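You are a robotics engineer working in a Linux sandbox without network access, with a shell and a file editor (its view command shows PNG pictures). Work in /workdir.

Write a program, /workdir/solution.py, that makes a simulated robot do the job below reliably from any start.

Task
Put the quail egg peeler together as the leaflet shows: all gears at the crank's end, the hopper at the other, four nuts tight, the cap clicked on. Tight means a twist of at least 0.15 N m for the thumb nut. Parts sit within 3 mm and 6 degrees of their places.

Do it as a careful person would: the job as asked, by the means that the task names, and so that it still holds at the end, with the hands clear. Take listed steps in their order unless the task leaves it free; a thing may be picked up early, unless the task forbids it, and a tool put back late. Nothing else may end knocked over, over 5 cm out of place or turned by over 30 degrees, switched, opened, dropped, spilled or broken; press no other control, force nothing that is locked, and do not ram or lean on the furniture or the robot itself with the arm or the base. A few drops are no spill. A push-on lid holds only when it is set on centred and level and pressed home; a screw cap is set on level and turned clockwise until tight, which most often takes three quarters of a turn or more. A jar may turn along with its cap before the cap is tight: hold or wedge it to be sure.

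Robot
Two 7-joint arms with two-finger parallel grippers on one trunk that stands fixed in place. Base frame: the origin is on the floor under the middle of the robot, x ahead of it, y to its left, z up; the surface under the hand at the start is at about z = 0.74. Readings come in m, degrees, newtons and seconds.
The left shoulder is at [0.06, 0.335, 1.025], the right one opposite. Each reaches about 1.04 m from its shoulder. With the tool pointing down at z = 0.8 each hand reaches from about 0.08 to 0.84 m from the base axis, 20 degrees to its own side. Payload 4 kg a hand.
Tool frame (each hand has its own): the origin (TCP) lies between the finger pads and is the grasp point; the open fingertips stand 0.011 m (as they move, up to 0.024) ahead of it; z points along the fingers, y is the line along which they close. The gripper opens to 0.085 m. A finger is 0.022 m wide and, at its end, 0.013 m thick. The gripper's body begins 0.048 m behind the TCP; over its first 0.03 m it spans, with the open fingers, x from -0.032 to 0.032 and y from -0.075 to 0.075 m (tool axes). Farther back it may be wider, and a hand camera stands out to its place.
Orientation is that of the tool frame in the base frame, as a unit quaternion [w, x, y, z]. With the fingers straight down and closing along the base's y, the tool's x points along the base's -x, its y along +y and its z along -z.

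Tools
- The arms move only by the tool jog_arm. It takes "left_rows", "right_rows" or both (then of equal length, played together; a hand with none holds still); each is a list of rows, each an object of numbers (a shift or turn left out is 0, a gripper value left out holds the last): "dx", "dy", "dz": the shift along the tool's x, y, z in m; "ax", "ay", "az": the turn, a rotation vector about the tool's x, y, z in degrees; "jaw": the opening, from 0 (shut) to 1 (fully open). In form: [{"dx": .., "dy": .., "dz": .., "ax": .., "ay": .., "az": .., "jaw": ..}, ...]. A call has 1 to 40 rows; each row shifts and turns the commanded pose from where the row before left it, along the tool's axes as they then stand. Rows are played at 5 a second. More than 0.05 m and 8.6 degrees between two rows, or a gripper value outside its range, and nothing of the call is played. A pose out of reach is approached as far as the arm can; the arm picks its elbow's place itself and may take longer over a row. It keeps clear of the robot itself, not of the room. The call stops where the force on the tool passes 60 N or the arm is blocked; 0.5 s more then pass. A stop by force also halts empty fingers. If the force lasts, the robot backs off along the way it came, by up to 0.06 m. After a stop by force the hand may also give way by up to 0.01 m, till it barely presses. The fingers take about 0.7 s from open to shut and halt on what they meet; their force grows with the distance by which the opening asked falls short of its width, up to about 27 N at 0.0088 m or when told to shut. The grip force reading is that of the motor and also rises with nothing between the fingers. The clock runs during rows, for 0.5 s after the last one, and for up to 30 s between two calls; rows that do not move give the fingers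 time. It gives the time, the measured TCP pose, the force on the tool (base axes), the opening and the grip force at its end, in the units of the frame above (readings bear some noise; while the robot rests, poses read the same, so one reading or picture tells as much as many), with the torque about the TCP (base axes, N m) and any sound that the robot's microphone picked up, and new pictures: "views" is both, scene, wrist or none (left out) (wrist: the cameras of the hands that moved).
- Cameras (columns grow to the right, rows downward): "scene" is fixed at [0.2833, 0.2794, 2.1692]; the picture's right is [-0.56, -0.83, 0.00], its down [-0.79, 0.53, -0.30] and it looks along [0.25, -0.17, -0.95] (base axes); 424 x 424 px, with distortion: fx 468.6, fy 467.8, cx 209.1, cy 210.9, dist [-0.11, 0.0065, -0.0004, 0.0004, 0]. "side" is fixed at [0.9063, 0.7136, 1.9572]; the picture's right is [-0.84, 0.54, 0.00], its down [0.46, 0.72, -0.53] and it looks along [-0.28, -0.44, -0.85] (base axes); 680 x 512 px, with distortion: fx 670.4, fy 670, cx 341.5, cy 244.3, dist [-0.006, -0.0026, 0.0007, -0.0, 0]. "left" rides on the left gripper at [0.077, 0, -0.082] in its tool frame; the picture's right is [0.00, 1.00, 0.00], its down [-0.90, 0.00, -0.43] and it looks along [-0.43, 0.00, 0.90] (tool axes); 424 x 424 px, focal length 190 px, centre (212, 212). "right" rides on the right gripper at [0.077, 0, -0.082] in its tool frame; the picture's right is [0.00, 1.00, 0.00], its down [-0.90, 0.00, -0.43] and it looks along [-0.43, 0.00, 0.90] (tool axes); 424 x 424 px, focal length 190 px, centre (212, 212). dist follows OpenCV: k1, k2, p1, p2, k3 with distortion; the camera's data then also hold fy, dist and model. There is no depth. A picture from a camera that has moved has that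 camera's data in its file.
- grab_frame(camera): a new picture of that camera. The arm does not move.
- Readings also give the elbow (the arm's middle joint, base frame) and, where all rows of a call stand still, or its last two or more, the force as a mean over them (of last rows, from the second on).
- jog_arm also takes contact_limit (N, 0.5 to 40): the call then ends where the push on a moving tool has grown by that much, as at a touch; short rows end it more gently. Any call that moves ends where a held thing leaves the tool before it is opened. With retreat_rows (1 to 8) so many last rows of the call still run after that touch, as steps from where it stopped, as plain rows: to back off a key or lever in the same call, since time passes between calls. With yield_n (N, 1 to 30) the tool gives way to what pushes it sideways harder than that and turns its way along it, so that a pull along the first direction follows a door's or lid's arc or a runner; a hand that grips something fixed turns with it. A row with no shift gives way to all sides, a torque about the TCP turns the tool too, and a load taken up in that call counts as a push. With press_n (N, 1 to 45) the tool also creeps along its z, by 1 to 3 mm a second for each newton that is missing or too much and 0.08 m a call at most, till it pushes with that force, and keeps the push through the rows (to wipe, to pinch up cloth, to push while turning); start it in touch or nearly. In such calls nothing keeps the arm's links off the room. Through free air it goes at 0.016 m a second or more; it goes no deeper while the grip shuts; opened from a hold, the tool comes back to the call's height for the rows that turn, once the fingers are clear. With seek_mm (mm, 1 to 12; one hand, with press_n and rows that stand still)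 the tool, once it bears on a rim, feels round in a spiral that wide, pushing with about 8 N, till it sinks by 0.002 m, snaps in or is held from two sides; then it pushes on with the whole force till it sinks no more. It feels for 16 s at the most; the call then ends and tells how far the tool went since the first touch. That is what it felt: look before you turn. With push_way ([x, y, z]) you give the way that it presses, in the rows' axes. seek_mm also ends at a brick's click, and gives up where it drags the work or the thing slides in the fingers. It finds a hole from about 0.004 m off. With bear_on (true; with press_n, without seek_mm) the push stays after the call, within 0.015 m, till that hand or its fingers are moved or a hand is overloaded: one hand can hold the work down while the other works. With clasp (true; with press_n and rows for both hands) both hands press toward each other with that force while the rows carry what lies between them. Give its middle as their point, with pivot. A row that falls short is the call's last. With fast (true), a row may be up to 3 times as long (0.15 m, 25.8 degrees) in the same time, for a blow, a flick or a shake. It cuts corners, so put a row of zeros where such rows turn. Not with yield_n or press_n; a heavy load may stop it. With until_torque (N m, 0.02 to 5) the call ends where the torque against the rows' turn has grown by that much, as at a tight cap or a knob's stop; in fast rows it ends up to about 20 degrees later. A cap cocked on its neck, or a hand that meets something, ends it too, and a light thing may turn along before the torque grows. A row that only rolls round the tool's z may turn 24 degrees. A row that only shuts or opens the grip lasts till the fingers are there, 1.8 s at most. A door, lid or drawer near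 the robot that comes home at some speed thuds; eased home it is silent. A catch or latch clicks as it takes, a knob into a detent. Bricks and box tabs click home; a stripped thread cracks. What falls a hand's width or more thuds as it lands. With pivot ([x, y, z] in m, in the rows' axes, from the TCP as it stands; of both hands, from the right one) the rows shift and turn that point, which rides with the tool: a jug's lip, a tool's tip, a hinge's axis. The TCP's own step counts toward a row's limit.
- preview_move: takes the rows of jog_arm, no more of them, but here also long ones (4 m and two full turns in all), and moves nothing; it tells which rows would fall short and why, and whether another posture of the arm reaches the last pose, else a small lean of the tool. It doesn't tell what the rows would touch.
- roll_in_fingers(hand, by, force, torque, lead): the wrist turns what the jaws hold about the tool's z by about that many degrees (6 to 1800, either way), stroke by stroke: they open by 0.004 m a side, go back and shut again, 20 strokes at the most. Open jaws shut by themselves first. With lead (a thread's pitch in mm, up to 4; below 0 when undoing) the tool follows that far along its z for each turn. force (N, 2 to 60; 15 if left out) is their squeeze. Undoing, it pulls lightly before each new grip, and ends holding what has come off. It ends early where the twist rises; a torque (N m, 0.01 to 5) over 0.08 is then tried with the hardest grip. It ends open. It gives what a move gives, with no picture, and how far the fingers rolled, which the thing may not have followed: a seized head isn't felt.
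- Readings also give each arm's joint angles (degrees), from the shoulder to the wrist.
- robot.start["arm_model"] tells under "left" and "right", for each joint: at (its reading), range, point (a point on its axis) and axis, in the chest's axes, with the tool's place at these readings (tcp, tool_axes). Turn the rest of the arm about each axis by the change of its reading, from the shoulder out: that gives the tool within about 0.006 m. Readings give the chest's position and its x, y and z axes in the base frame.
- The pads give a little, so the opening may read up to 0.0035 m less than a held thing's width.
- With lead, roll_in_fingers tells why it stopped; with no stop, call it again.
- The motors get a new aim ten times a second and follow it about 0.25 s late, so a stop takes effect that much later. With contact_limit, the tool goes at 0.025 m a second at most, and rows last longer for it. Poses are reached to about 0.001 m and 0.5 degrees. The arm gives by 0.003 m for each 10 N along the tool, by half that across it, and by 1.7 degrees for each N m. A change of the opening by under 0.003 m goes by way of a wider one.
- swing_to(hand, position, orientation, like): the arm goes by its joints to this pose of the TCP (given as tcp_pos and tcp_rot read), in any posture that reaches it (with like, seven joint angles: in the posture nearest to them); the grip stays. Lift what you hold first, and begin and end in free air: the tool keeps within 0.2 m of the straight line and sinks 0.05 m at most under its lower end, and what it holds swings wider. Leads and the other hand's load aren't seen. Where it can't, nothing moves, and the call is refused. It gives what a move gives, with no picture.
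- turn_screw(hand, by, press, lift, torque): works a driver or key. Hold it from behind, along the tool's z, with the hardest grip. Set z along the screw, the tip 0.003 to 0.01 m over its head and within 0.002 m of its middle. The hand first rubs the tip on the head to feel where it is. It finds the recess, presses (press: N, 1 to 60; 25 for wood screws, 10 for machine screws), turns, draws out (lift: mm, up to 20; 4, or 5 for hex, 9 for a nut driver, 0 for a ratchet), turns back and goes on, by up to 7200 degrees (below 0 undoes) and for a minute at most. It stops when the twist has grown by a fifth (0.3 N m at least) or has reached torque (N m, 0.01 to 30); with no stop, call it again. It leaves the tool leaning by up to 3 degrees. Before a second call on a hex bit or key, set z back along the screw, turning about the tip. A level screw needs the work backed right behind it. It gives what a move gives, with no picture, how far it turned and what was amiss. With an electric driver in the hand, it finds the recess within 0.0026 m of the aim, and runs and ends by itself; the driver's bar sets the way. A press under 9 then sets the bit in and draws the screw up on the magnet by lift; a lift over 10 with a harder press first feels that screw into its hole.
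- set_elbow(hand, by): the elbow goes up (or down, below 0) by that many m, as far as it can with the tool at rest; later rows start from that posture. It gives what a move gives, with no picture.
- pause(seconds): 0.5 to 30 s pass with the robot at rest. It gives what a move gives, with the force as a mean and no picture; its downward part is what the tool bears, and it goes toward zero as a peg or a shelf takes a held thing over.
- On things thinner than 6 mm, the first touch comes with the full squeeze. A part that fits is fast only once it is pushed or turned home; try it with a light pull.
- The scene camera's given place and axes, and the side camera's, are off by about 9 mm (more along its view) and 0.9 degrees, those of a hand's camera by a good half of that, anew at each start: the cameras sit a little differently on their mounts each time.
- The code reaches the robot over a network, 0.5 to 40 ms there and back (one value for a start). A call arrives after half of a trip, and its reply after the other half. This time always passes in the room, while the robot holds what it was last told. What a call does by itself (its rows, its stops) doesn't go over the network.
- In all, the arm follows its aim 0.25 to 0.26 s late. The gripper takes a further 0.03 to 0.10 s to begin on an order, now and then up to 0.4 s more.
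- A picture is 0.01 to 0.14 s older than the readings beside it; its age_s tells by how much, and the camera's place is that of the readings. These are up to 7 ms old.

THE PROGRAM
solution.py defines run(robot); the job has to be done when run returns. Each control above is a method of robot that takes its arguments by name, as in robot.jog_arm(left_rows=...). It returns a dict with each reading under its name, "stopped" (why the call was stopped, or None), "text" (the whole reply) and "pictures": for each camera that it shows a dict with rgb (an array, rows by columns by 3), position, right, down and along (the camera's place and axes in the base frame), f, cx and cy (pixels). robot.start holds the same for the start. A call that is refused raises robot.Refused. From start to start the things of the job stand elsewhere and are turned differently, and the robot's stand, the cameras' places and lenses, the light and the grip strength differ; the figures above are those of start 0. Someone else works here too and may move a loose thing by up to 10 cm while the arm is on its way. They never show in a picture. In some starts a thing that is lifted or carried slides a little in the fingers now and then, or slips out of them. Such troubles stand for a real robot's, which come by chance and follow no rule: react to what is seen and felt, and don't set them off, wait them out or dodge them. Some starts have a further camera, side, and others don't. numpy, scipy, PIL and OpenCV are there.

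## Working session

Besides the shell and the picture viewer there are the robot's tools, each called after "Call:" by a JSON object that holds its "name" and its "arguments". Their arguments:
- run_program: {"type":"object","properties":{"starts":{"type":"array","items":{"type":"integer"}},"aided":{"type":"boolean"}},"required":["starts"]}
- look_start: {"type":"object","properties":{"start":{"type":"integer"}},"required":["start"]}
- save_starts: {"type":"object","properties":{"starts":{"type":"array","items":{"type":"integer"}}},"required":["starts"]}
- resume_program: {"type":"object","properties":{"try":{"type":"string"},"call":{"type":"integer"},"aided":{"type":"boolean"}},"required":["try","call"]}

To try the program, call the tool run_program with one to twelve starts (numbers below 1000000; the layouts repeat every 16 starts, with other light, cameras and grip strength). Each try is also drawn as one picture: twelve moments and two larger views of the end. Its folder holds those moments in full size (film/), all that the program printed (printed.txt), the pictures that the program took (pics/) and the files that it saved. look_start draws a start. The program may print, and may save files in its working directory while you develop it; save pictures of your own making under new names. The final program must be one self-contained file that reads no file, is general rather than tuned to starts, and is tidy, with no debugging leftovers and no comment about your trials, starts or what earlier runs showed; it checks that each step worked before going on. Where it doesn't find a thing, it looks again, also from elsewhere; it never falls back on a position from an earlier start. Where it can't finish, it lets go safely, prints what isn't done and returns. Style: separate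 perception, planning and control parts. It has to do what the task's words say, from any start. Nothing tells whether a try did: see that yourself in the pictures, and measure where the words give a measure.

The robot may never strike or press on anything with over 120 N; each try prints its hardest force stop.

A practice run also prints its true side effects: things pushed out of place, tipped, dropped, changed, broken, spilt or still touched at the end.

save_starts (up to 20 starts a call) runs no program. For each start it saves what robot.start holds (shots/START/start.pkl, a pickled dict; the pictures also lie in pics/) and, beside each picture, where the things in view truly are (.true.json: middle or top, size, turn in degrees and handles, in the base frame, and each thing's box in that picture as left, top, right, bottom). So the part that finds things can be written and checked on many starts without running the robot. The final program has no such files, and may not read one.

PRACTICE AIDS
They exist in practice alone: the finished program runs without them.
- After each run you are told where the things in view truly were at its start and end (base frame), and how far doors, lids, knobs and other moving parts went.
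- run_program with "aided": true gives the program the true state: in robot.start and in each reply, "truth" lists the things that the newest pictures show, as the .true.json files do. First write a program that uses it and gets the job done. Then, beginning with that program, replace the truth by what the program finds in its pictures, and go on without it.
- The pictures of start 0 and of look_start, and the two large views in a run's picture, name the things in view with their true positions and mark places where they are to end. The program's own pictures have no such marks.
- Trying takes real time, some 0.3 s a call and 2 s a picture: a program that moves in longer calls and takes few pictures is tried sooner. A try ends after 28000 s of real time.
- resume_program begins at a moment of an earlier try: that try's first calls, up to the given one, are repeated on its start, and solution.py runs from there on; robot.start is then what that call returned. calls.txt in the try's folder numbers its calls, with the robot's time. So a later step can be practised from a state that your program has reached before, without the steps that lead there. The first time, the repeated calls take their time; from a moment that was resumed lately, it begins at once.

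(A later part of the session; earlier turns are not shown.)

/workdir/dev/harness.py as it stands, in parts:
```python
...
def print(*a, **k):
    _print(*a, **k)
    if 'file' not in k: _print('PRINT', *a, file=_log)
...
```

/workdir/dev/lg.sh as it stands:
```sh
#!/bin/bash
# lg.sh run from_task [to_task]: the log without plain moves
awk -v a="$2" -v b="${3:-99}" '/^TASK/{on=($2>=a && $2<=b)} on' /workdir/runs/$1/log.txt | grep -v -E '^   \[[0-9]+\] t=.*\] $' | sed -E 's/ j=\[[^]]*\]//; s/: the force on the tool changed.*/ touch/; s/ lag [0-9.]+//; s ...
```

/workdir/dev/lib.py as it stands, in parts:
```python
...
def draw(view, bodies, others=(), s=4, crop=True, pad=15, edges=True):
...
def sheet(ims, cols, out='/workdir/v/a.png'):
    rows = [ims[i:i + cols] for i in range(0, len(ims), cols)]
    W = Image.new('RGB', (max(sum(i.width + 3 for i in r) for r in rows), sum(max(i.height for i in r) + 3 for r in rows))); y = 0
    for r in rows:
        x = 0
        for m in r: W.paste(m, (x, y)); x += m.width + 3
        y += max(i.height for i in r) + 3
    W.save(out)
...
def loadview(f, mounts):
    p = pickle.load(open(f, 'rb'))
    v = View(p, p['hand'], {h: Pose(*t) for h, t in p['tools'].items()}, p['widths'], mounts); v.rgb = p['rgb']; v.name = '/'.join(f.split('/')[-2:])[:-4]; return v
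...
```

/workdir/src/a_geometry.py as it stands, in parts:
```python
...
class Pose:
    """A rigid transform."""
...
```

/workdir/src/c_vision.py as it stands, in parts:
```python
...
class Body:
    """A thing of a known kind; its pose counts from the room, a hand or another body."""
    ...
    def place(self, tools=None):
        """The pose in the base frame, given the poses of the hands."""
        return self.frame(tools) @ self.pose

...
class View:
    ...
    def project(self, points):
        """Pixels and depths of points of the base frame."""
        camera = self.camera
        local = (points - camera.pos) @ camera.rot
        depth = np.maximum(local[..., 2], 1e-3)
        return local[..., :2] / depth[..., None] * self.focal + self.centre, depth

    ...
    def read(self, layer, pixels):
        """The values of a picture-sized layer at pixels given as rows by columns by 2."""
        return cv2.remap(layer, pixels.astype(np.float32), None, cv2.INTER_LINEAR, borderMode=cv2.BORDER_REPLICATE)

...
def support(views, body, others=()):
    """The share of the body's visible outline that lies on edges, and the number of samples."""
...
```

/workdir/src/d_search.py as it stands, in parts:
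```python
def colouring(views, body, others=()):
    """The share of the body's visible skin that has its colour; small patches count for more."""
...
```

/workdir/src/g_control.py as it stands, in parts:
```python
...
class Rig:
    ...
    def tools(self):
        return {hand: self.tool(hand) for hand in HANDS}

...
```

```bash
cd /workdir; W=175 dev/lg.sh 018_start29 4 4 ; W=175 dev/lg.sh 018_start29 16 17
```

```text
TASK 4 fitting the plate (2,) after call 84 t=206 wall 16:15:38
  assignment [819.6,-306.1,748.0] yaw 89.4 tilt [0,0] right cost 12.0 grip [0,0,67.0] tilt 0 skew 9
   [86] picture v028
  refit plate 0.82 n=121 [822.2,-305.7,748.0] yaw 89.0 tilt [0,0] moved [2.5,0.4,0] [0,0,-0.5] true-fit [-0.2,0.7,0] yaw -91.0 tilt 0
  feel: False off [-0.6,1.9,1.2] 
   [93] picture v029
  refit housing 0.79 n=472 [584.3,20.1,739.8] yaw 10.2 tilt [0,0] moved [0,-0.9,0.1] [0,0,0] true-fit [-0.1,1.2,0.2] yaw 10.0 tilt 0
  refit plate 0.77 n=69 in hand moved [0.2,-0.2,-0.4] [0,0.2,0] true-fit [-0.4,1.1,0.2] yaw -79.0 tilt 0
   [95] picture v030
  refit housing 0.82 n=781 [584.5,20.2,739.7] yaw 10.2 tilt [0,0] moved [0.2,0.1,-0.1] [0,0,0] true-fit [-0.3,1.2,0.3] yaw 10.0 tilt 0
  refit plate 0.80 n=70 in hand moved [0.7,0.1,0] [0,0.1,0.1] true-fit [-0.2,0.6,-0.3] yaw -80.0 tilt 0
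   [98] t=233.3 14 r [500.6,6.7,817.7] w=12.0 F=[-0.1,0.5,0.5] Tz=0.01 stopped in row 14 (right hand) touch
  feel: True off [-0.2,0.1,3.3] [-84.9,0.3,10.3] yaw 90.1 tilt [0.1,-0.2]
   [101] picture v031
  refit housing 0.76 n=416 [584.0,20.4,739.9] yaw 10.2 tilt [0,0] moved [-0.5,0.2,0.2] [0,0,0] true-fit [0.2,1.0,0.1] yaw 10.0 tilt 0
  refit plate 0.81 n=98 [-84.0,3.9,14.6] yaw 89.9 tilt [2.4,-1.1] moved [0.3,2.2,4.6] [2.4,-1.0,-0.1] true-fit [0.7,-2.8,-4.5] yaw -80.0 tilt 0
   [103] picture v032
   [105] picture v033
  refit housing 0.79 n=717 [584.6,20.3,739.6] yaw 10.2 tilt [0,0] moved [0.6,0,-0.3] [0,0,0] true-fit [-0.4,1.1,0.4] yaw 10.0 tilt 0
  refit plate 0.80 n=186 [-84.4,2.4,14.4] yaw 90.1 tilt [2.6,-1.0] moved [-0.4,-1.6,-0.2] [0.2,0,0.2] true-fit [0.2,-1.2,-3.9] yaw -80.0 tilt 0
PRINT While fitting the plate: the plate does not sit in its place.
  assignment [501.1,7.7,754.0] yaw 100.2 tilt [2.7,-0.5] right cost 0.2 grip [0,0,67.0] tilt 0 skew 0
   [107] picture v034
  refit plate 0.81 n=97 [500.0,4.4,750.5] yaw 100.1 tilt [-0.1,0.3] moved [-0.2,-0.1,0] [0,0,0] true-fit [0.9,0.5,-0.5] yaw -80.0 tilt 0
  feel: False off [-0.4,0.6,-0.6] 
   [114] picture v035
  refit housing 0.77 n=468 [584.7,20.4,739.6] yaw 10.2 tilt [0,0] moved [0.1,0.1,0] [0,0,0] true-fit [-0.5,1.0,0.4] yaw 10.0 tilt 0
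  refit plate 0.79 n=68 in hand moved [-0.5,0.4,0.6] [0.1,-0.1,0] true-fit [0.8,0.8,-0.1] yaw -80.0 tilt 1
   [116] picture v036
  refit housing 0.78 n=750 [584.7,20.4,739.8] yaw 10.2 tilt [0,0] moved [0,0,0.2] [0,0,0] true-fit [-0.5,1.0,0.2] yaw 10.0 tilt 0
  refit plate 0.80 n=68 in hand moved [0.1,0,0.1] [0,0,0] true-fit [0.2,0.4,0.4] yaw -79.0 tilt 1
   [119] t=268.5 14 r [502.7,6.4,854.9] w=11.9 F=[0.3,0.1,1.0] Tz=-0.01 stopped in row 5 (right hand) touch
  feel: True off [1.4,0.5,41.1] [-83.0,0.5,48.1] yaw 90.1 tilt [0.2,-0.5]
   [120] t=274.9 2 r [500.4,6.1,817.0] w=11.9 F=[0.3,-1.3,-0.1] Tz=0.0 the right tool went since the first touch: [-0.0024,-0.0002,-0.0377] | stopped in row 2 (right hand): it
   [123] picture v037
  refit housing 0.72 n=388 [584.6,20.0,739.8] yaw 10.2 tilt [0,0] moved [-0.2,-0.4,0] [0,0,0] true-fit [-0.3,1.4,0.2] yaw 10.0 tilt 0
  refit plate 0.76 n=98 [-85.0,0.5,10.2] yaw 89.9 tilt [0.1,0.1] moved [0.2,-0.2,0.2] [0.1,0.1,-0.1] true-fit [0.2,0.5,0.1] yaw -80.0 tilt 0
TASK 16 fitting the nut (10,) after call 299 t=782 wall 16:27:43
  assignment [487.4,-302.6,740.0] yaw -0.6 tilt [0,0] right cost 0.7 grip [0,0,27.0] tilt 0 skew 0
   [301] picture v081
  refit nut 0.57 n=41 [487.8,-303.3,740.0] yaw -0.6 tilt [0,0] moved [0.4,-0.6,0] [0,0,0] true-fit [0.2,0.3,0] yaw 14.0 tilt 0
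  feel: False off [1.1,-0.4,0.5] 
PRINT While fitting the nut: the fingers did not close on the nut as planned.
  assignment [487.8,-303.3,740.0] yaw -0.6 tilt [0,0] right cost 0.3 grip [0,0,27.0] tilt 0 skew 0
   [308] picture v082
  refit nut 0.12 n=41 [489.3,-304.9,740.0] yaw -0.6 tilt [0,0] moved [1.5,-1.6,0] [0,0,0] true-fit [3.7,-42.1,0] yaw 14.0 tilt 0
PRINT While fitting the nut: the nut is not where it was.
   [310] picture v083
   [312] picture v084
  search nut
     0.93 [493.0,-347.2,739.4] yaw 0.2 tilt [0.8,-0.3] true-fit [0,0.3,0.6] yaw 14.0 tilt 0
     0.47 [794.0,-407.8,747.4] yaw -0.1 tilt [-0.3,-0.1] true-fit [-301.0,60.7,-7.4] yaw 14.0 tilt 0
  assignment [493.0,-347.2,740.0] yaw 0.2 tilt [0,0] right cost 1.2 grip [0,0,27.0] tilt 0 skew 0
   [314] picture v085
  refit nut 0.84 n=40 [493.1,-347.2,740.0] yaw 0.2 tilt [0,0] moved [0.1,0,0] [0,0,0] true-fit [-0.1,0.2,0] yaw 14.0 tilt 0
  feel: False off [0.6,0.9,-1.1] 
   [320] picture v086
  refit housing 0.73 n=381 [584.6,20.7,739.8] yaw 9.6 tilt [0,0] moved [-0.7,-0.7,0.1] [0,0,0.1] true-fit [0.5,0.8,0.2] yaw 10.0 tilt 0
  refit nut 0.87 n=30 in hand moved [0.1,-0.2,-0.4] [0,-0.1,0] true-fit [0,0.7,0.1] yaw 53.0 tilt 1
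   [322] picture v087
  refit housing 0.78 n=674 [584.7,20.6,739.9] yaw 9.6 tilt [0.1,0] moved [0,-0.1,0.1] [0,0,0] true-fit [0.5,1.0,0.1] yaw 10.0 tilt 0
  refit nut 0.86 n=31 in hand moved [-0.3,0,-0.1] [0,-0.1,0] true-fit [0.2,-0.2,0.2] yaw 54.0 tilt 1
   [324] t=833.0 6 r [490.2,74.4,855.9] w=24.0 F=[0.3,0.7,0.6] Tz=0.02 stopped in row 6 (right hand) touch
  feel: True off [-0.1,0.6,3.2] [-84.8,68.7,90.2] yaw 29.8 tilt [0.2,-0.4]
   [327] picture v088
  refit housing 0.75 n=363 [584.9,20.4,739.8] yaw 9.6 tilt [0.1,0] moved [0.2,-0.2,-0.1] [0,0,0] true-fit [0.3,1.1,0.3] yaw 10.0 tilt 0
  refit nut 0.51 n=40 [-85.3,68.3,90.2] yaw 30.0 tilt [0,0] moved [-0.5,-0.4,0.2] [0,0,0] true-fit [0.5,0.6,0] yaw 53.0 tilt 0
   [329] picture v089
   [331] picture v090
  refit housing 0.75 n=568 [585.2,20.4,739.5] yaw 9.7 tilt [0.1,0] moved [0.3,0,-0.2] [0,0,0] true-fit [0,1.2,0.5] yaw 10.0 tilt 0
  refit nut 0.91 n=77 [-85.2,68.4,90.1] yaw 30.0 tilt [0,0] moved [0.1,0.1,-0.1] [0,0,0] true-fit [0.2,0.6,0.3] yaw 53.0 tilt 0
TASK 17 running a nut down (10,) after call 331 t=847 wall 16:28:55
   [333] picture v091
  refit housing 0.76 n=365 [584.9,20.5,739.6] yaw 9.6 tilt [0.1,0] moved [-0.4,0.1,0.1] [0,0,-0.1] true-fit [0.3,1.1,0.4] yaw 10.0 tilt 0
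  refit nut 0.77 n=40 [-85.1,68.0,90.0] yaw 0.0 tilt [0,0] moved [-0.1,0,0] [0,0,0] true-fit [0.2,0.7,0.2] yaw 53.0 tilt 0
  feel: False off [-0.8,-1.6,0.6] 
   [335] t=863.8 22 r [490.2,74.0,855.0] w=23.8 F=[-0.5,1.2,0.5] Tz=0.0 stopped in row 20 (right hand): the torque grew by the amount asked; the commanded pose is now the meas
   [337] picture v092
  refit housing 0.68 n=191 [584.8,20.7,739.6] yaw 9.5 tilt [0.1,0.1] moved [0,0.1,0] [0,0,0] true-fit [0.3,0.9,0.5] yaw 10.0 tilt 0
  refit nut 0.84 n=40 [-84.9,68.0,89.7] yaw -0.0 tilt [0,0] moved [0.1,0,0.1] [0,0,0] true-fit [0.1,0.4,-0.4] yaw -165.0 tilt 0
PRINT While running a nut down: the nut has not gone down.
   [338] t=872.0 25 r [490.2,73.9,856.4] w=24.0 F=[0,1.1,0.7] Tz=-0.03 stopped in row 19 (right hand): the torque grew by the amount asked; the commanded pose is now the measu
   [340] picture v093
  refit housing 0.68 n=286 [584.8,20.4,739.5] yaw 9.6 tilt [0.1,0] moved [0,-0.3,0] [0,0,0.1] true-fit [0.3,1.2,0.5] yaw 10.0 tilt 0
  refit nut 0.88 n=40 [-85.2,68.1,88.9] yaw -0.0 tilt [0,0] moved [-0.2,0.1,-0.4] [0,0,0] true-fit [0.5,0.8,0.4] yaw 92.0 tilt 0
PRINT While running a nut down: the nut has not gone down.
   [341] t=879.9 22 r [489.9,73.6,855.4] w=23.3 F=[-0.7,1.0,0.1] Tz=0.01 stopped in row 17 (right hand): the torque grew by the amount asked; the commanded pose is now the mea
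   [343] picture v094
  refit housing 0.75 n=272 [584.9,20.5,739.7] yaw 9.6 tilt [0.1,0] moved [0.1,0.1,0.2] [0,0,0] true-fit [0.2,1.1,0.3] yaw 10.0 tilt 0
  refit nut 0.83 n=41 [-85.1,68.1,88.7] yaw -0.0 tilt [0,0] moved [-0.1,0.1,0.2] [0,0,0] true-fit [0.2,0.7,0.4] yaw -52.0 tilt 0
PRINT While running a nut down: the nut has not gone down.
   [344] t=885.7 23 r [489.9,73.8,856.1] w=23.3 F=[0.3,-0.3,0.7] Tz=-0.01 stopped in row 10 (right hand): the torque grew by the amount asked; the commanded pose is now the me
   [346] picture v095
  refit housing 0.74 n=289 [584.8,20.4,739.6] yaw 9.4 tilt [0.1,0] moved [-0.1,-0.1,-0.1] [0,0,-0.2] true-fit [0.3,1.2,0.4] yaw 10.0 tilt 0
  refit nut 0.84 n=41 [-85.0,68.1,88.3] yaw -0.0 tilt [0,0] moved [0,0.1,0] [0,0,0] true-fit [0.1,0.5,0.9] yaw -52.0 tilt 0
PRINT While running a nut down: the nut has not gone down.
   [352] picture v096
  refit housing 0.67 n=163 [584.8,20.5,739.5] yaw 9.5 tilt [0.1,0] moved [-0.1,0.1,-0.1] [0,0,0.1] true-fit [0.4,1.1,0.5] yaw 10.0 tilt 0
  refit nut 0.86 n=40 [-85.0,68.0,85.9] yaw 0.0 tilt [0,0] moved [0,0,0.4] [0,0,0] true-fit [0.2,0.6,0.4] yaw 10.0 tilt 0
```

```bash
cd /workdir; f() { awk -v a="$2" -v b="$3" '/^TASK/{on=($2>=a && $2<=b)} on' runs/$1/log.txt | grep -v -E "picture|refit housing" | sed -E 's/ j=\[([-0-9]+, ){6}/ j7=/; s/; the commanded.*//; s/\(.* hand\)//; s/moved.*true-fit/tf/; s/, /,/g' | cut -c1-230; }; f 018_start22 19 20
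```

```text
TASK 19 tightening a nut (11,) after call 301 t=895 wall 16:30:27
   [302] t=897.5 4 l [585.2,163.3,891.9] w=32.9 F=[0.2,0.6,0.1] Tz=0.0 j7=-60] 
  refit nut 0.61 n=40 [-84.9,-68.0,92.9] yaw -0.0 tilt [0.0,0.0] tf [-1.5,-0.9,-0.1] yaw -114.0 tilt 28 0.3s
   [304] t=901.2 9 l [587.4,163.8,859.9] w=32.9 F=[-0.1,-0.7,0.9] Tz=0.02 j7=-60] 
  feel: False off [-0.1,-0.1,-0.2] 
   [305] t=904.1 21 l [587.3,162.5,861.0] w=32.9 F=[-1.3,0.0,0.6] Tz=0.01 j7=-115] stopped in row 7 : the torque grew by the amount asked
   [306] t=904.9 1 l [587.3,162.6,861.0] w=32.9 F=[1.0,-0.2,-0.5] Tz=0.01 j7=-114] 
  refit nut 0.31 n=41 [-84.9,-68.0,86.6] yaw -0.0 tilt [-0.0,0.0] tf [-1.7,-0.9,6.3] yaw -114.0 tilt 28 0.2s
PRINT While tightening a nut: the nut is not seen on its stud.
   [308] t=909.0 10 l [587.7,163.6,887.6] w=32.9 F=[1.1,-0.2,-0.2] Tz=-0.02 j7=-78] 
  refit nut 0.47 n=41 [-85.0,-68.0,84.6] yaw -0.0 tilt [-0.0,-0.0] tf [-1.5,-1.3,8.4] yaw -114.0 tilt 28 0.3s
   [310] t=913.1 10 l [586.9,165.1,852.4] w=32.9 F=[0.6,0.2,0.2] Tz=0.01 j7=-77] 
  feel: False off [-0.6,0.8,0.8] 
   [311] t=914.5 4 l [588.6,163.8,852.0] w=32.9 F=[0.0,0.1,0.5] Tz=0.01 j7=-66] 
   [312] t=936.8 roll_in_fingers l [588.2,164.7,851.7] w=34.7 F=[1.1,-0.2,-0.2] Tz=-0.01 j7=78] fingers rolled: 360.0 | strokes: 3
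   [313] t=939.9 9 l [587.8,163.6,851.9] w=33.0 F=[-0.4,0.7,0.1] Tz=0.02 j7=-22] 
   [314] t=962.0 roll_in_fingers l [588.6,164.8,850.6] w=34.4 F=[0.3,0.3,-1.4] Tz=0.0 j7=111] fingers rolled: 360.0 | strokes: 3
   [315] t=965.5 11 l [588.0,163.5,851.8] w=32.9 F=[-0.2,0.2,-0.6] Tz=-0.02 j7=-10] 
   [316] t=988.4 roll_in_fingers l [587.8,164.4,851.1] w=35.3 F=[-0.7,0.0,0.7] Tz=0.01 j7=119] fingers rolled: 360.0 | strokes: 3
PRINT While tightening a nut: the nut does not come tight.
   [317] t=992.1 11 l [587.3,164.6,851.5] w=33.2 F=[0.3,-0.6,-0.2] Tz=0.03 j7=-12] 
   [318] t=1014.7 roll_in_fingers l [588.8,164.9,851.1] w=35.3 F=[-0.3,0.5,0.1] Tz=0.02 j7=119] fingers rolled: 360.0 | strokes: 3
   [319] t=1018.4 11 l [588.1,164.2,851.3] w=32.9 F=[-0.2,0.1,-0.3] Tz=0.0 j7=-8] 
   [320] t=1041.1 roll_in_fingers l [588.7,164.8,849.9] w=36.0 F=[-0.7,1.2,0.0] Tz=0.03 j7=120] fingers rolled: 360.0 | strokes: 3
   [321] t=1044.7 11 l [587.4,164.9,850.9] w=32.8 F=[-1.0,-0.5,-0.6] Tz=0.02 j7=-9] 
   [322] t=1067.1 roll_in_fingers l [588.4,164.5,851.7] w=35.7 F=[0.7,-0.4,-0.1] Tz=-0.03 j7=120] fingers rolled: 360.0 | strokes: 3
PRINT While tightening a nut: the nut does not come tight.
   [323] t=1070.8 11 l [587.5,164.6,852.2] w=33.4 F=[0.0,-0.1,0.2] Tz=0.0 j7=-10] 
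   [324] t=1093.4 roll_in_fingers l [587.6,164.4,851.1] w=35.4 F=[-0.2,0.0,-0.3] Tz=-0.02 j7=119] fingers rolled: 360.0 | strokes: 3
   [325] t=1097.1 11 l [587.9,164.4,852.2] w=33.7 F=[-0.7,0.1,-1.3] Tz=-0.01 j7=-8] 
   [326] t=1111.4 roll_in_fingers l [588.2,165.1,851.9] w=35.8 F=[-0.2,0.4,0.2] Tz=-0.01 j7=66] fingers rolled: 73.0 | strokes: 3 | stopped: the twist at the wrist rose to the torque asked for
  refit nut 0.83 n=41 [-85.0,-68.0,83.6] yaw 0.0 tilt [0.0,0.0] tf [0.0,1.0,0.6] yaw 168.0 tilt 0 0.0s
TASK 20 tightening a nut (10,) after call 327 t=1111 wall 16:35:08
   [328] t=1115.3 13 l [587.3,28.9,886.7] w=32.6 F=[0.5,0.4,0.3] Tz=0.02 j7=80] 
  refit nut 0.78 n=40 [-85.0,68.0,86.2] yaw 0.0 tilt [-0.0,0.0] tf [0.0,1.1,0.1] yaw 139.0 tilt 0 0.3s
   [330] t=1119.2 10 l [586.9,27.7,852.9] w=32.6 F=[0.8,-0.6,-0.4] Tz=-0.01 j7=81] 
  feel: False off [-0.1,-0.2,-0.0] 
   [331] t=1130.3 27 l [587.3,28.8,853.2] w=23.2 F=[-0.3,0.6,0.0] Tz=-0.04 j7=1] stopped in row 24 : the torque grew by the amount asked
   [332] t=1131.2 1 l [587.3,28.7,853.2] w=33.0 F=[0.9,0.9,0.3] Tz=0.0 j7=1] 
  refit nut 0.79 n=41 [-85.0,68.1,85.3] yaw -0.0 tilt [0.0,-0.0] tf [-0.0,1.2,-0.0] yaw -37.0 tilt 0 0.1s
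   [334] t=1134.1 6 l [586.7,27.6,852.1] w=33.0 F=[0.9,-0.5,0.4] Tz=0.01 j7=-35] 
   [335] t=1161.3 roll_in_fingers l [587.2,28.6,850.7] w=35.3 F=[0.5,0.5,0.4] Tz=-0.01 j7=113] fingers rolled: 360.0 | strokes: 3
   [336] t=1164.9 11 l [587.1,28.6,851.7] w=32.7 F=[0.4,0.4,0.1] Tz=0.0 j7=-18] 
   [337] t=1181.5 roll_in_fingers l [587.2,29.4,851.7] w=35.9 F=[0.0,1.5,0.4] Tz=0.0 j7=56] fingers rolled: 70.0 | strokes: 3 | stopped: the twist at the wrist rose to the torque asked for
  refit nut 0.81 n=41 [-85.0,68.1,83.7] yaw 0.0 tilt [-0.0,-0.0] tf [1.3,1.0,0.5] yaw -102.0 tilt 0 0.1s
```

```bash
cd /workdir; f() { awk -v a="$2" -v b="$3" '/^TASK/{on=($2>=a && $2<=b)} on' runs/$1/log.txt | grep -v -E "picture|refit housing" | sed -E 's/ j=\[([-0-9]+, ){6}/ j7=/; s/; the commanded.*//; s/\(.* hand\)//; s/moved.*true-fit/tf/; s/, /,/g' | cut -c1-230; }; f 018_start24 13 15
```

```text
TASK 13 tightening a nut (9,) after call 249 t=540 wall 16:21:56
   [250] t=545.1 22 r [340.8,-528.6,1026.7] w=32.0 F=[0.0,-0.5,0.1] Tz=0.01 j7=-36] 
   [251] t=548.7 14 l [514.2,221.1,893.0] w=33.2 F=[-0.3,0.7,0.5] Tz=-0.03 j7=55] 
  refit nut 0.85 n=41 [85.0,-68.0,89.8] yaw -0.0 tilt [0.0,0.0] tf [0.0,1.9,0.1] yaw -108.0 tilt 0 0.1s
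   [253] t=552.6 11 l [519.4,216.1,857.0] w=33.2 F=[0.3,0.2,-0.1] Tz=-0.02 j7=54] 
  feel: False off [2.5,-2.0,0.1] 
   [254] t=559.5 26 l [516.6,219.4,854.0] w=23.4 F=[-0.9,0.1,0.2] Tz=0.01 j7=-23] stopped in row 21 : the torque grew by the amount asked
   [255] t=560.5 1 l [516.7,219.4,854.2] w=32.8 F=[0.7,-0.2,-0.2] Tz=-0.03 j7=-23] 
  refit nut 0.88 n=41 [85.0,-68.1,89.6] yaw -0.0 tilt [-0.0,-0.0] tf [-0.5,2.0,0.2] yaw 136.0 tilt 0 0.1s
PRINT While tightening a nut: the nut has not gone down.
   [257] t=569.1 23 l [516.6,219.4,854.3] w=22.9 F=[-1.8,3.5,0.2] Tz=-0.02 j7=89] 
   [258] t=578.0 27 l [515.9,219.3,855.0] w=22.9 F=[-5.6,4.8,-0.1] Tz=0.0 j7=131] 
   [259] t=589.1 29 l [516.8,220.1,853.1] w=22.9 F=[-4.0,6.7,-1.4] Tz=0.05 j7=126] 
   [260] t=599.7 29 l [516.8,220.0,855.6] w=22.9 F=[-6.2,8.7,-0.2] Tz=0.04 j7=134] 
   [261] t=607.0 29 l [514.7,212.4,853.2] w=22.9 F=[0.2,0.2,-0.1] Tz=0.01 j7=-38] stopped in row 19 : the torque grew by the amount asked
   [262] t=607.9 1 l [514.7,212.4,853.2] w=33.6 F=[0.7,0.6,-0.2] Tz=-0.03 j7=-38] 
  refit nut 0.88 n=41 [85.1,-68.0,86.8] yaw -0.0 tilt [-0.0,0.0] tf [-0.5,1.7,-0.2] yaw -119.0 tilt 0 0.1s
PRINT While tightening a nut: the nut has not gone down.
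   [264] t=611.4 9 l [521.4,218.2,889.8] w=33.6 F=[-0.1,0.9,0.4] Tz=-0.01 j7=-10] 
  refit nut 0.87 n=40 [84.9,-67.9,86.7] yaw 0.0 tilt [-0.0,-0.0] tf [-0.6,1.8,-0.1] yaw -119.0 tilt 0 0.1s
   [266] t=615.1 10 l [517.8,218.2,853.1] w=33.2 F=[-0.4,-0.5,0.3] Tz=-0.02 j7=-8] 
  feel: False off [-1.8,0.0,-1.0] 
   [267] t=624.4 23 l [519.1,220.1,853.1] w=22.9 F=[-4.9,2.5,0.3] Tz=-0.01 j7=56] 
   [268] t=633.8 26 l [519.7,219.6,850.4] w=22.9 F=[-1.1,5.1,-0.7] Tz=-0.01 j7=129] 
   [269] t=644.8 29 l [519.1,219.9,853.7] w=22.9 F=[-5.0,7.3,0.3] Tz=0.01 j7=129] 
   [270] t=654.2 23 l [519.8,219.0,849.8] w=22.9 F=[-2.4,9.0,0.3] Tz=0.01 j7=2] 
   [271] t=655.5 1 l [519.8,219.1,849.8] w=33.2 F=[0.2,-0.7,1.0] Tz=-0.01 j7=2] 
  refit nut 0.85 n=41 [85.0,-68.0,84.6] yaw 0.0 tilt [-0.0,0.0] tf [-0.3,1.6,0.0] yaw 142.0 tilt 0 0.0s
   [273] t=658.3 6 l [521.0,215.2,854.0] w=33.9 F=[-0.4,5.0,-1.2] Tz=-0.02 j7=-26] 
   [274] t=681.2 roll_in_fingers l [519.2,220.3,853.8] w=36.0 F=[0.3,-0.2,0.8] Tz=-0.01 j7=118] fingers rolled: 360.0 | strokes: 3
   [275] t=684.8 11 l [519.7,218.0,851.2] w=33.4 F=[-0.1,0.4,-0.6] Tz=-0.02 j7=7] 
   [276] t=700.0 roll_in_fingers l [519.1,219.7,851.2] w=36.4 F=[0.8,-0.2,-0.2] Tz=0.02 j7=4] fingers rolled: 52.0 | strokes: 2 | stopped: the twist at the wrist rose to the torque asked for
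  refit nut 0.87 n=40 [85.0,-68.0,83.5] yaw 0.0 tilt [0.0,-0.0] tf [-0.7,1.9,0.0] yaw 168.0 tilt 0 0.1s
TASK 14 tightening a nut (8,) after call 277 t=700 wall 16:25:51
   [278] t=705.1 16 l [448.9,100.9,887.7] w=33.1 F=[0.5,1.0,0.4] Tz=0.0 j7=33] 
  refit nut 0.85 n=41 [85.0,67.9,85.5] yaw -0.0 tilt [0.0,0.0] tf [-0.6,1.5,-1.1] yaw 107.0 tilt 0 0.1s
   [280] t=708.8 10 l [447.2,103.9,853.6] w=33.1 F=[0.9,-0.3,-1.0] Tz=-0.04 j7=35] 
  feel: False off [-0.3,1.4,0.5] 
   [281] t=718.1 25 l [446.8,103.6,853.9] w=24.0 F=[-7.5,3.8,2.0] Tz=0.01 j7=51] 
   [282] t=729.8 26 l [449.5,102.9,851.3] w=23.4 F=[0.0,3.2,1.6] Tz=0.11 j7=125] 
   [283] t=730.7 1 l [448.6,102.0,850.3] w=32.7 F=[-0.6,-0.8,0.2] Tz=0.03 j7=125] 
  refit nut 0.81 n=40 [85.0,68.1,83.9] yaw -0.0 tilt [-0.0,0.0] tf [-0.4,0.9,-0.5] yaw 87.0 tilt 0 0.1s
   [285] t=735.1 11 l [447.1,102.4,850.5] w=32.7 F=[-0.6,-0.4,0.3] Tz=-0.02 j7=31] 
   [286] t=767.1 roll_in_fingers l [447.5,105.0,848.7] w=35.0 F=[-0.1,0.3,-1.3] Tz=-0.02 j7=67] fingers rolled: 265.0 | strokes: 4 | stopped: the twist at the wrist rose to the torque asked for
  refit nut 0.85 n=41 [85.0,68.0,83.8] yaw -0.0 tilt [-0.0,0.0] tf [-0.2,1.2,-0.2] yaw -68.0 tilt 0 0.1s
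TASK 15 tightening a nut (9,) after call 287 t=767 wall 16:27:27
   [288] t=771.9 13 l [517.9,217.4,883.9] w=33.2 F=[0.0,-0.4,-0.5] Tz=0.0 j7=63] 
  refit nut 0.90 n=40 [84.9,-68.0,83.9] yaw 0.0 tilt [0.0,-0.0] tf [-0.1,2.0,-0.0] yaw 168.0 tilt 0 0.1s
   [290] t=775.7 10 l [519.2,219.2,852.5] w=33.2 F=[0.3,0.1,-0.4] Tz=-0.03 j7=62] 
  feel: False off [0.1,1.2,1.5] 
   [291] t=778.6 9 l [519.0,217.7,851.6] w=33.2 F=[-0.1,-1.7,-0.3] Tz=0.01 j7=-26] 
   [292] t=821.5 roll_in_fingers l [519.5,219.8,851.1] w=37.2 F=[-0.1,0.4,0.2] Tz=-0.04 j7=105] fingers rolled: 360.0 | strokes: 6
   [293] t=824.6 10 l [518.6,217.3,851.6] w=33.1 F=[0.6,-0.6,-0.8] Tz=0.02 j7=14] 
   [294] t=835.5 roll_in_fingers l [518.0,219.3,852.2] w=35.3 F=[-0.2,0.6,-0.5] Tz=-0.04 j7=17] fingers rolled: 2.0 | strokes: 2 | stopped: the twist at the wrist rose to the torque asked for
  refit nut 0.86 n=40 [85.0,-68.0,84.0] yaw 0.0 tilt [-0.0,0.0] tf [-0.6,1.8,-0.3] yaw 168.0 tilt 0 0.1s
```

```bash
cd /workdir; W=175 dev/lg.sh 018_start22 18 18; W=175 dev/lg.sh 018_start22 22 22 | head -20;  W=175 dev/lg.sh 018_start29 22 25 | head -64
```

```text
TASK 18 fitting the nut (11,) after call 282 t=854 wall 16:29:31
  assignment [411.8,-41.2,740.0] yaw 0.0 tilt [0,0] left cost 7.3 grip [-4.0,-1.0,32.0] tilt 10 skew 0
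   [285] picture v077
  refit nut 0.64 n=31 [409.5,-41.5,740.0] yaw 0.0 tilt [0,0] moved [-2.3,-0.3,0] [0,0,0] true-fit [-0.5,0.5,3.0] yaw -155.0 tilt 51
  feel: False off [0.3,0.9,0.7] 
   [291] picture v078
  refit housing 0.65 n=233 [501.7,96.9,739.8] yaw 179.5 tilt [0,0] moved [-0.8,-0.6,0.1] [0,0,-0.2] true-fit [1.3,0,0.2] yaw 180.0 tilt 0
  refit nut 0.42 n=31 in hand moved [-0.4,-0.1,0.1] [0,0.1,0] true-fit [0.1,-0.2,3.9] yaw -126.0 tilt 50
   [293] picture v079
  refit housing 0.69 n=370 [502.2,96.9,739.9] yaw 179.5 tilt [0,0] moved [0.5,0,0.1] [0,0,0] true-fit [0.8,0,0.1] yaw 180.0 tilt 0
  refit nut 0.47 n=34 in hand moved [1.7,0,1.7] [0,17.5,0] true-fit [-1.1,-1.6,4.9] yaw -127.0 tilt 49
   [297] t=887.8 6 l [589.5,166.5,869.6] w=24.0 F=[0.1,-0.3,-0.1] Tz=-0.01 stopped in row 5 (left hand) touch
  feel: True off [-0.4,-1.1,7.2] [-84.6,-66.9,94.2] yaw -135.0 tilt [0,0]
   [298] t=891.9 2 l [587.9,166.9,862.4] w=24.0 F=[-0.6,-0.2,1.1] Tz=-0.01 the left tool went since the first touch: [-0.0015,-0.0001,-0.0072] | stopped in row 2 (left hand): 
   [301] picture v080
  refit housing 0.71 n=348 [502.0,96.6,740.1] yaw 179.5 tilt [0,0] moved [-0.2,-0.4,0.2] [0,0,0.1] true-fit [1.0,0.3,-0.1] yaw 180.0 tilt 0
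  refit nut 0.65 n=41 [-83.0,-67.2,90.1] yaw -135.0 tilt [0,0] moved [-0.1,0.2,0.1] [0,0,0] true-fit [0.5,0,2.9] yaw -114.0 tilt 28
TASK 22 fitting the hood (12,) after call 344 t=1217 wall 16:37:29
  assignment [659.9,458.7,748.0] yaw -88.7 tilt [0,0] left cost 0.4 grip [-40.0,0,76.0] tilt 0 skew 0
   [346] picture v090
  refit hood 0.86 n=167 [660.4,458.8,747.8] yaw -88.6 tilt [0,0] moved [0.5,0.2,-0.2] [0,0,0.1] true-fit [0.6,1.2,0.2] yaw -89.0 tilt 0
  feel: False off [-0.9,-0.5,-0.2] 
   [352] picture v091
  refit housing 0.36 n=174 [502.7,96.7,739.7] yaw 179.6 tilt [0,0] moved [0.6,-0.2,0] [0,0,0] true-fit [0.2,0.2,0.3] yaw 180.0 tilt 0
PRINT While fitting the hood: the housing is not where it was.
   [354] picture v092
  refit housing 0.37 n=175 [502.4,96.6,739.7] yaw 179.5 tilt [0,0] moved [-0.4,-0.1,0] [0,0,-0.1] true-fit [0.6,0.3,0.3] yaw 180.0 tilt 0
PRINT While fitting the hood: the housing is not where it was.
   [356] picture v093
  refit housing 0.34 n=175 [502.9,96.5,739.7] yaw 179.5 tilt [0,0] moved [0.6,0,0] [0,0,0] true-fit [0.1,0.4,0.3] yaw 180.0 tilt 0
PRINT While fitting the hood: the housing is not where it was.
   [358] picture v094
  refit housing 0.34 n=175 [503.0,96.5,739.8] yaw 179.5 tilt [0,0] moved [0.1,0,0] [0,0,0] true-fit [0,0.3,0.2] yaw 180.0 tilt 0
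PRINT While fitting the hood: the housing is not where it was.
   [360] picture v095
  refit housing 0.38 n=175 [502.5,96.4,739.8] yaw 179.6 tilt [0,0] moved [-0.5,-0.2,0] [0,0,0.1] true-fit [0.5,0.5,0.2] yaw 180.0 tilt 0
PRINT While fitting the hood: the housing is not where it was.
TASK 22 fitting the hood (12,) after call 401 t=1140 wall 16:35:14
  assignment [776.5,375.6,748.0] yaw -90.1 tilt [0,0] left cost 4.6 grip [-41.0,-3.0,78.0] tilt 10 skew 0
   [404] picture v109
  refit hood 0.86 n=151 [776.0,376.5,748.1] yaw -90.2 tilt [0,0] moved [-0.4,0.8,0.1] [0,0,-0.1] true-fit [-1.0,-0.5,-0.1] yaw -90.0 tilt 0
  feel: False off [0.7,-2.1,0.3] 
   [412] picture v110
  refit housing 0.49 n=118 [585.5,20.6,739.8] yaw 9.8 tilt [0,0] moved [0.9,0.7,0] [0,0,0.1] true-fit [-1.3,-0.1,0.2] yaw 10.0 tilt 0
  refit hood 0.80 n=116 in hand moved [-0.6,0.4,-1.0] [0,0,0.1] true-fit [-1.0,-0.4,-0.8] yaw 10.0 tilt 0
   [414] picture v111
  refit housing 0.60 n=297 [585.3,20.4,739.9] yaw 9.8 tilt [0,0] moved [-0.2,-0.2,0.1] [0,0,0] true-fit [-1.1,0.1,0.1] yaw 10.0 tilt 0
  refit hood 0.82 n=117 in hand moved [0.1,0.1,-0.1] [0,0,-0.1] true-fit [-0.7,0.3,-0.7] yaw 10.0 tilt 0
   [416] t=1175.7 13 l [545.8,12.8,866.7] w=44.5 F=[-0.1,-0.4,-0.6] Tz=0.01 stopped in row 13 (left hand) touch
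  feel: True off [0.6,0.3,4.6] [0.9,-0.1,49.8] yaw 0.1 tilt [-0.3,-0.2]
   [419] picture v112
  refit housing 0.64 n=161 [585.4,20.4,740.0] yaw 9.8 tilt [0,0] moved [0.1,0,0.1] [0,0,0] true-fit [-1.2,0.1,0] yaw 10.0 tilt 0
  refit hood 0.84 n=150 [0.8,-0.2,47.7] yaw 0.1 tilt [0.2,0.1] moved [-0.2,-0.3,-0.3] [0.2,0.1,0.1] true-fit [-1.3,-0.1,0.4] yaw 10.0 tilt 0
TASK 23 fitting the hopper (13,) after call 419 t=1179 wall 16:35:52
  assignment [819.3,225.3,748.0] yaw -0.6 tilt [0,0] left cost 3.4 grip [-4.0,4.0,56.0] tilt 20 skew 0
   [421] picture v113
  refit hopper 0.65 n=77 [818.8,226.3,748.0] yaw -0.6 tilt [0,0] moved [-0.5,1.0,0] [0,0,0] true-fit [-0.8,-0.3,-0.4] yaw -173.0 tilt 0
  feel: False off [-0.8,1.2,-0.3] 
   [427] picture v114
  refit housing 0.70 n=286 [585.6,20.3,740.0] yaw 9.8 tilt [0,0] moved [0.2,0,0] [0,0,0] true-fit [-1.4,0.1,0] yaw 10.0 tilt 0
  refit hopper 0.80 n=84 in hand moved [-0.9,0.5,0.1] [0,-0.3,0] true-fit [-1.2,0.7,0.7] yaw 168.0 tilt 1
   [429] picture v115
  refit housing 0.77 n=581 [585.6,20.4,740.2] yaw 9.8 tilt [0,0] moved [-0.1,0.1,0.2] [0,0,0] true-fit [-1.3,0.1,-0.2] yaw 10.0 tilt 0
  refit hopper 0.79 n=85 in hand moved [0.4,0.1,-0.8] [0,-0.2,0] true-fit [-1.2,0.7,-0.7] yaw 167.0 tilt 1
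  refit hood 0.87 n=269 [0.7,-0.1,47.7] yaw 0.1 tilt [0.2,0.1] moved [-0.1,0.1,0] [0,0,0] true-fit [-1.3,-0.2,0.1] yaw 10.0 tilt 0
   [431] t=1205.2 8 l [543.4,17.7,895.3] w=57.6 F=[-0.2,0.7,0.1] Tz=0.04 stopped in row 8 (left hand) touch
  feel: True off [0.1,-1.4,3.2] [-39.3,-1.9,100.5] yaw -29.8 tilt [0,-0.1]
   [434] picture v116
  refit housing 0.78 n=293 [585.6,20.7,740.2] yaw 9.8 tilt [0,0] moved [0.1,0.3,0] [0,0,0] true-fit [-1.4,-0.2,-0.2] yaw 10.0 tilt 0
  refit hopper 0.63 n=66 [-39.4,-1.6,100.2] yaw -29.9 tilt [0,0] moved [-0.1,0.4,-0.1] [-0.3,-0.1,0] true-fit [-1.0,-0.4,-0.7] yaw 167.0 tilt 0
TASK 24 fitting the gear (14,) after call 434 t=1208 wall 16:36:28
  assignment [647.0,255.0,748.0] yaw 0.5 tilt [0,0] left cost 1.6 grip [1.0,-3.0,57.0] tilt 10 skew 0
   [436] picture v117
  refit gear 0.77 n=80 [646.7,255.2,748.0] yaw 0.5 tilt [0,0] moved [-0.3,0.2,0] [0,0,0] true-fit [-0.7,-0.2,0] yaw -11.0 tilt 0
  feel: False off [-0.2,-0.5,-0.8] 
   [443] picture v118
  refit housing 0.68 n=144 [585.5,20.7,740.2] yaw 9.8 tilt [0,0] moved [-0.1,0,0] [0,0,0] true-fit [-1.3,-0.2,-0.2] yaw 10.0 tilt 0
  refit gear 0.64 n=50 in hand moved [1.1,0.1,0.1] [0,-0.1,0] true-fit [-0.5,-0.1,0.2] yaw -106.0 tilt 0
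   [445] picture v119
  refit housing 0.78 n=276 [585.6,20.7,740.1] yaw 9.9 tilt [0,0] moved [0.1,0.1,-0.1] [0,0,0.1] true-fit [-1.4,-0.3,-0.1] yaw 10.0 tilt 0
  refit gear 0.65 n=51 in hand moved [0.3,0.1,0] [0,0,0] true-fit [-1.0,0,0.5] yaw -106.0 tilt 0
   [447] t=1236.2 22 l [703.3,40.6,856.3] w=19.6 F=[-1.1,-0.1,0] Tz=0.01 stopped in row 22 (left hand) touch
  feel: True off [0.2,-0.6,2.9] [123.9,-0.5,59.9] yaw -105.2 tilt [0.1,0.2]
   [450] picture v120
  refit housing 0.68 n=147 [585.5,21.1,740.0] yaw 9.7 tilt [0,0] moved [-0.1,0.3,-0.1] [0,0,-0.1] true-fit [-1.3,-0.6,0] yaw 10.0 tilt 0
  refit gear 0.76 n=77 [124.2,-1.0,57.5] yaw -105.1 tilt [-1.9,-0.5] moved [0,0.3,-2.5] [-1.9,-0.5,-0.1] true-fit [-0.7,0.2,2.5] yaw -106.0 tilt 0
TASK 25 fitting the crank (15,) after call 450 t=1239 wall 16:37:02
  assignment [495.0,401.7,740.0] yaw -100.4 tilt [0,0] left cost 8.7 grip [47.0,0,41.0] tilt 20 skew 0
   [452] picture v121
  refit crank 0.86 n=89 [495.0,401.5,740.0] yaw -100.5 tilt [0,0] moved [-0.1,-0.3,0] [0,0,-0.1] true-fit [-1.4,0.1,0] yaw -100.0 tilt 0
  feel: False off [0.6,-0.3,1.5] 
   [459] picture v122
  refit housing 0.41 n=42 [585.0,19.5,740.0] yaw 10.2 tilt [0,0] moved [-0.5,-1.5,0] [0,0,0.5] true-fit [-0.8,0.9,0] yaw 10.0 tilt 0
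PRINT While fitting the crank: the housing is not where it was.
   [461] picture v123
  refit housing 0.39 n=43 [585.0,20.7,740.0] yaw 9.8 tilt [0,0] moved [0,1.1,0] [0,0,-0.4] true-fit [-0.8,-0.2,0] yaw 10.0 tilt 0
PRINT While fitting the crank: the housing is not where it was.
   [463] picture v124
  refit housing 0.42 n=42 [585.4,20.2,740.0] yaw 9.9 tilt [0,0] moved [0.4,-0.4,0] [0,0,0.1] true-fit [-1.2,0.2,0] yaw 10.0 tilt 0
PRINT While fitting the crank: the housing is not where it was.
   [465] picture v125
```

```bash
cd /workdir; cat >> dev/lib.py <<'E'
def load(name):
    """a harness view with the bodies as then believed"""
    f = f'/workdir/runs/{name}.pkl'; p = pickle.load(open(f, 'rb')); v = loadview(f, {h: Pose(*m) for h, m in p['mounts'].items()})
    B = [Body(k, Pose(pos, rot), par) for k, pos, rot, par in p['bodies']]
    for b in B:
        if b.parent == 'housing': b.parent = B[0]
    v.truth = p['truth']; return v, B
def nearest(B, kind, v, point=None):
    point = v.tools[v.hand].pos if point is None else np.array(point)
    return min((b for b in B if b.kind == kind), key=lambda b: np.linalg.norm(b.place(v.tools).pos - point))
E
cat > dev/t17.py <<'E'
exec(open('/workdir/dev/lib.py').read())
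ims = []
for n in ['018_start29/v081', '018_start29/v082', '018_start29/v088', '018_start22/v077', '018_start22/v079', '018_start22/v080']:
    v, B = load(n); b = nearest(B, 'nut', v); c = v.project(b.place(v.tools)(b.shape.middle))[0].astype(int)
    ims.append(draw(v, [b], B, s=300, crop=(c[0]-35, c[1]-35, c[0]+35, c[1]+35)))
    print(n, support([v], b, B), colouring([v], b, B))
for n in ['018_start22/v091', '018_start29/v122']:
    v, B = load(n); ims.append(draw(v, [B[0]], B, s=1.06, crop=False))
sheet(ims[:3] + ims[3:6], 3); a = Image.open('/workdir/v/a.png'); sheet(ims[6:], 2); b = Image.open('/workdir/v/a.png'); sheet([a, b], 1)
for k in range(16):
    for f in glob.glob(f'/workdir/shots/{k}/pics/*scene.true.json'):
        t = json.load(open(f)); t = t if isinstance(t, list) else t['things']
        print(k, [(e['name'][-5:], e.get('tilt'), e['centre'][2]) for e in t if e.get('tilt', 0) > 2 and 'roller' not in e['name'] and 'worm' not in e['name']])
E
OMP_NUM_THREADS=1 python dev/t17.py
```

```text
018_start29/v081 (np.float64(0.8406968535934133), np.float64(40.6)) 0.45473608
018_start29/v082 (np.float64(0.12601881291626896), np.float64(40.6)) 0.26520085
018_start29/v088 (np.float64(0.7396583397427446), np.float64(40.2)) 0.4295235
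018_start22/v077 (np.float64(0.4986220587774036), np.float64(40.6)) 0.89739347
018_start22/v079 (np.float64(0.40752915632802306), np.float64(31.199999999999992)) 0.7857144
018_start22/v080 (np.float64(0.64951623966172), np.float64(40.6)) 0.8739457Traceback (most recent call last):
  File "/workdir/dev/t17.py", line 9, in <module>
    sheet(ims[:3] + ims[3:6], 3); a = Image.open('/workdir/v/a.png'); sheet(ims[6:], 2); b = Image.open('/workdir/v/a.png'); sheet([a, b], 1)
                                                                                                                             ~~~~~^^^^^^^^^^^
  File "<string>", line 42, in sheet
    im.load()
    ~~~~~~~^^
    raise _get_oserror(err_code, encoder=False)
OSError: broken data stream when reading image file
```

View /workdir/v/a.png

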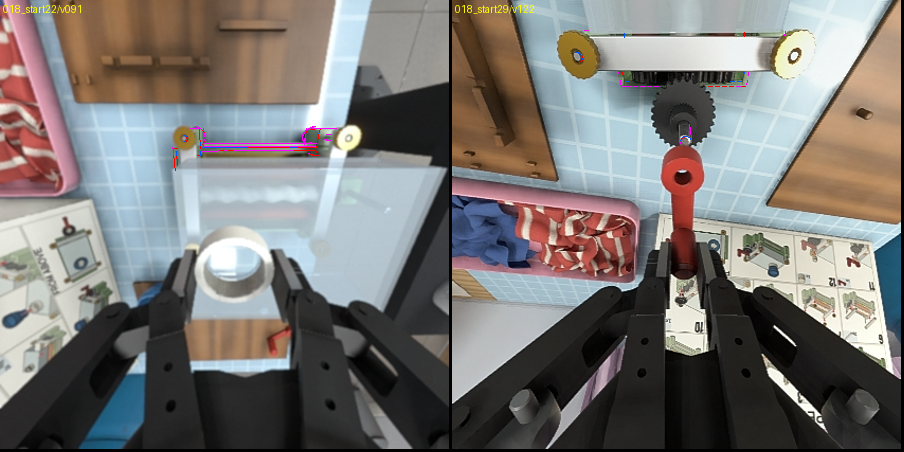

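```bash
cd /workdir; sed -i 's/^sheet(ims\[:3\].*/sheet(ims[:6], 3)/' dev/t17.py; OMP_NUM_THREADS=1 python dev/t17.py | tail -16
```

```text
0 []
1 []
2 []
3 []
4 []
5 []
6 [('b nut', 50, 0.751)]
7 [('b nut', 15, 0.749)]
8 []
9 [('b nut', 14, 0.748)]
10 [('b nut', 37, 0.75), ('b nut', 14, 0.749), ('b nut', 51, 0.751)]
11 [('crank', 14, 0.767), ('b nut', 15, 0.749), ('b nut', 43, 0.75)]
12 []
13 []
14 []
15 [('b nut', 13, 0.748)]
```

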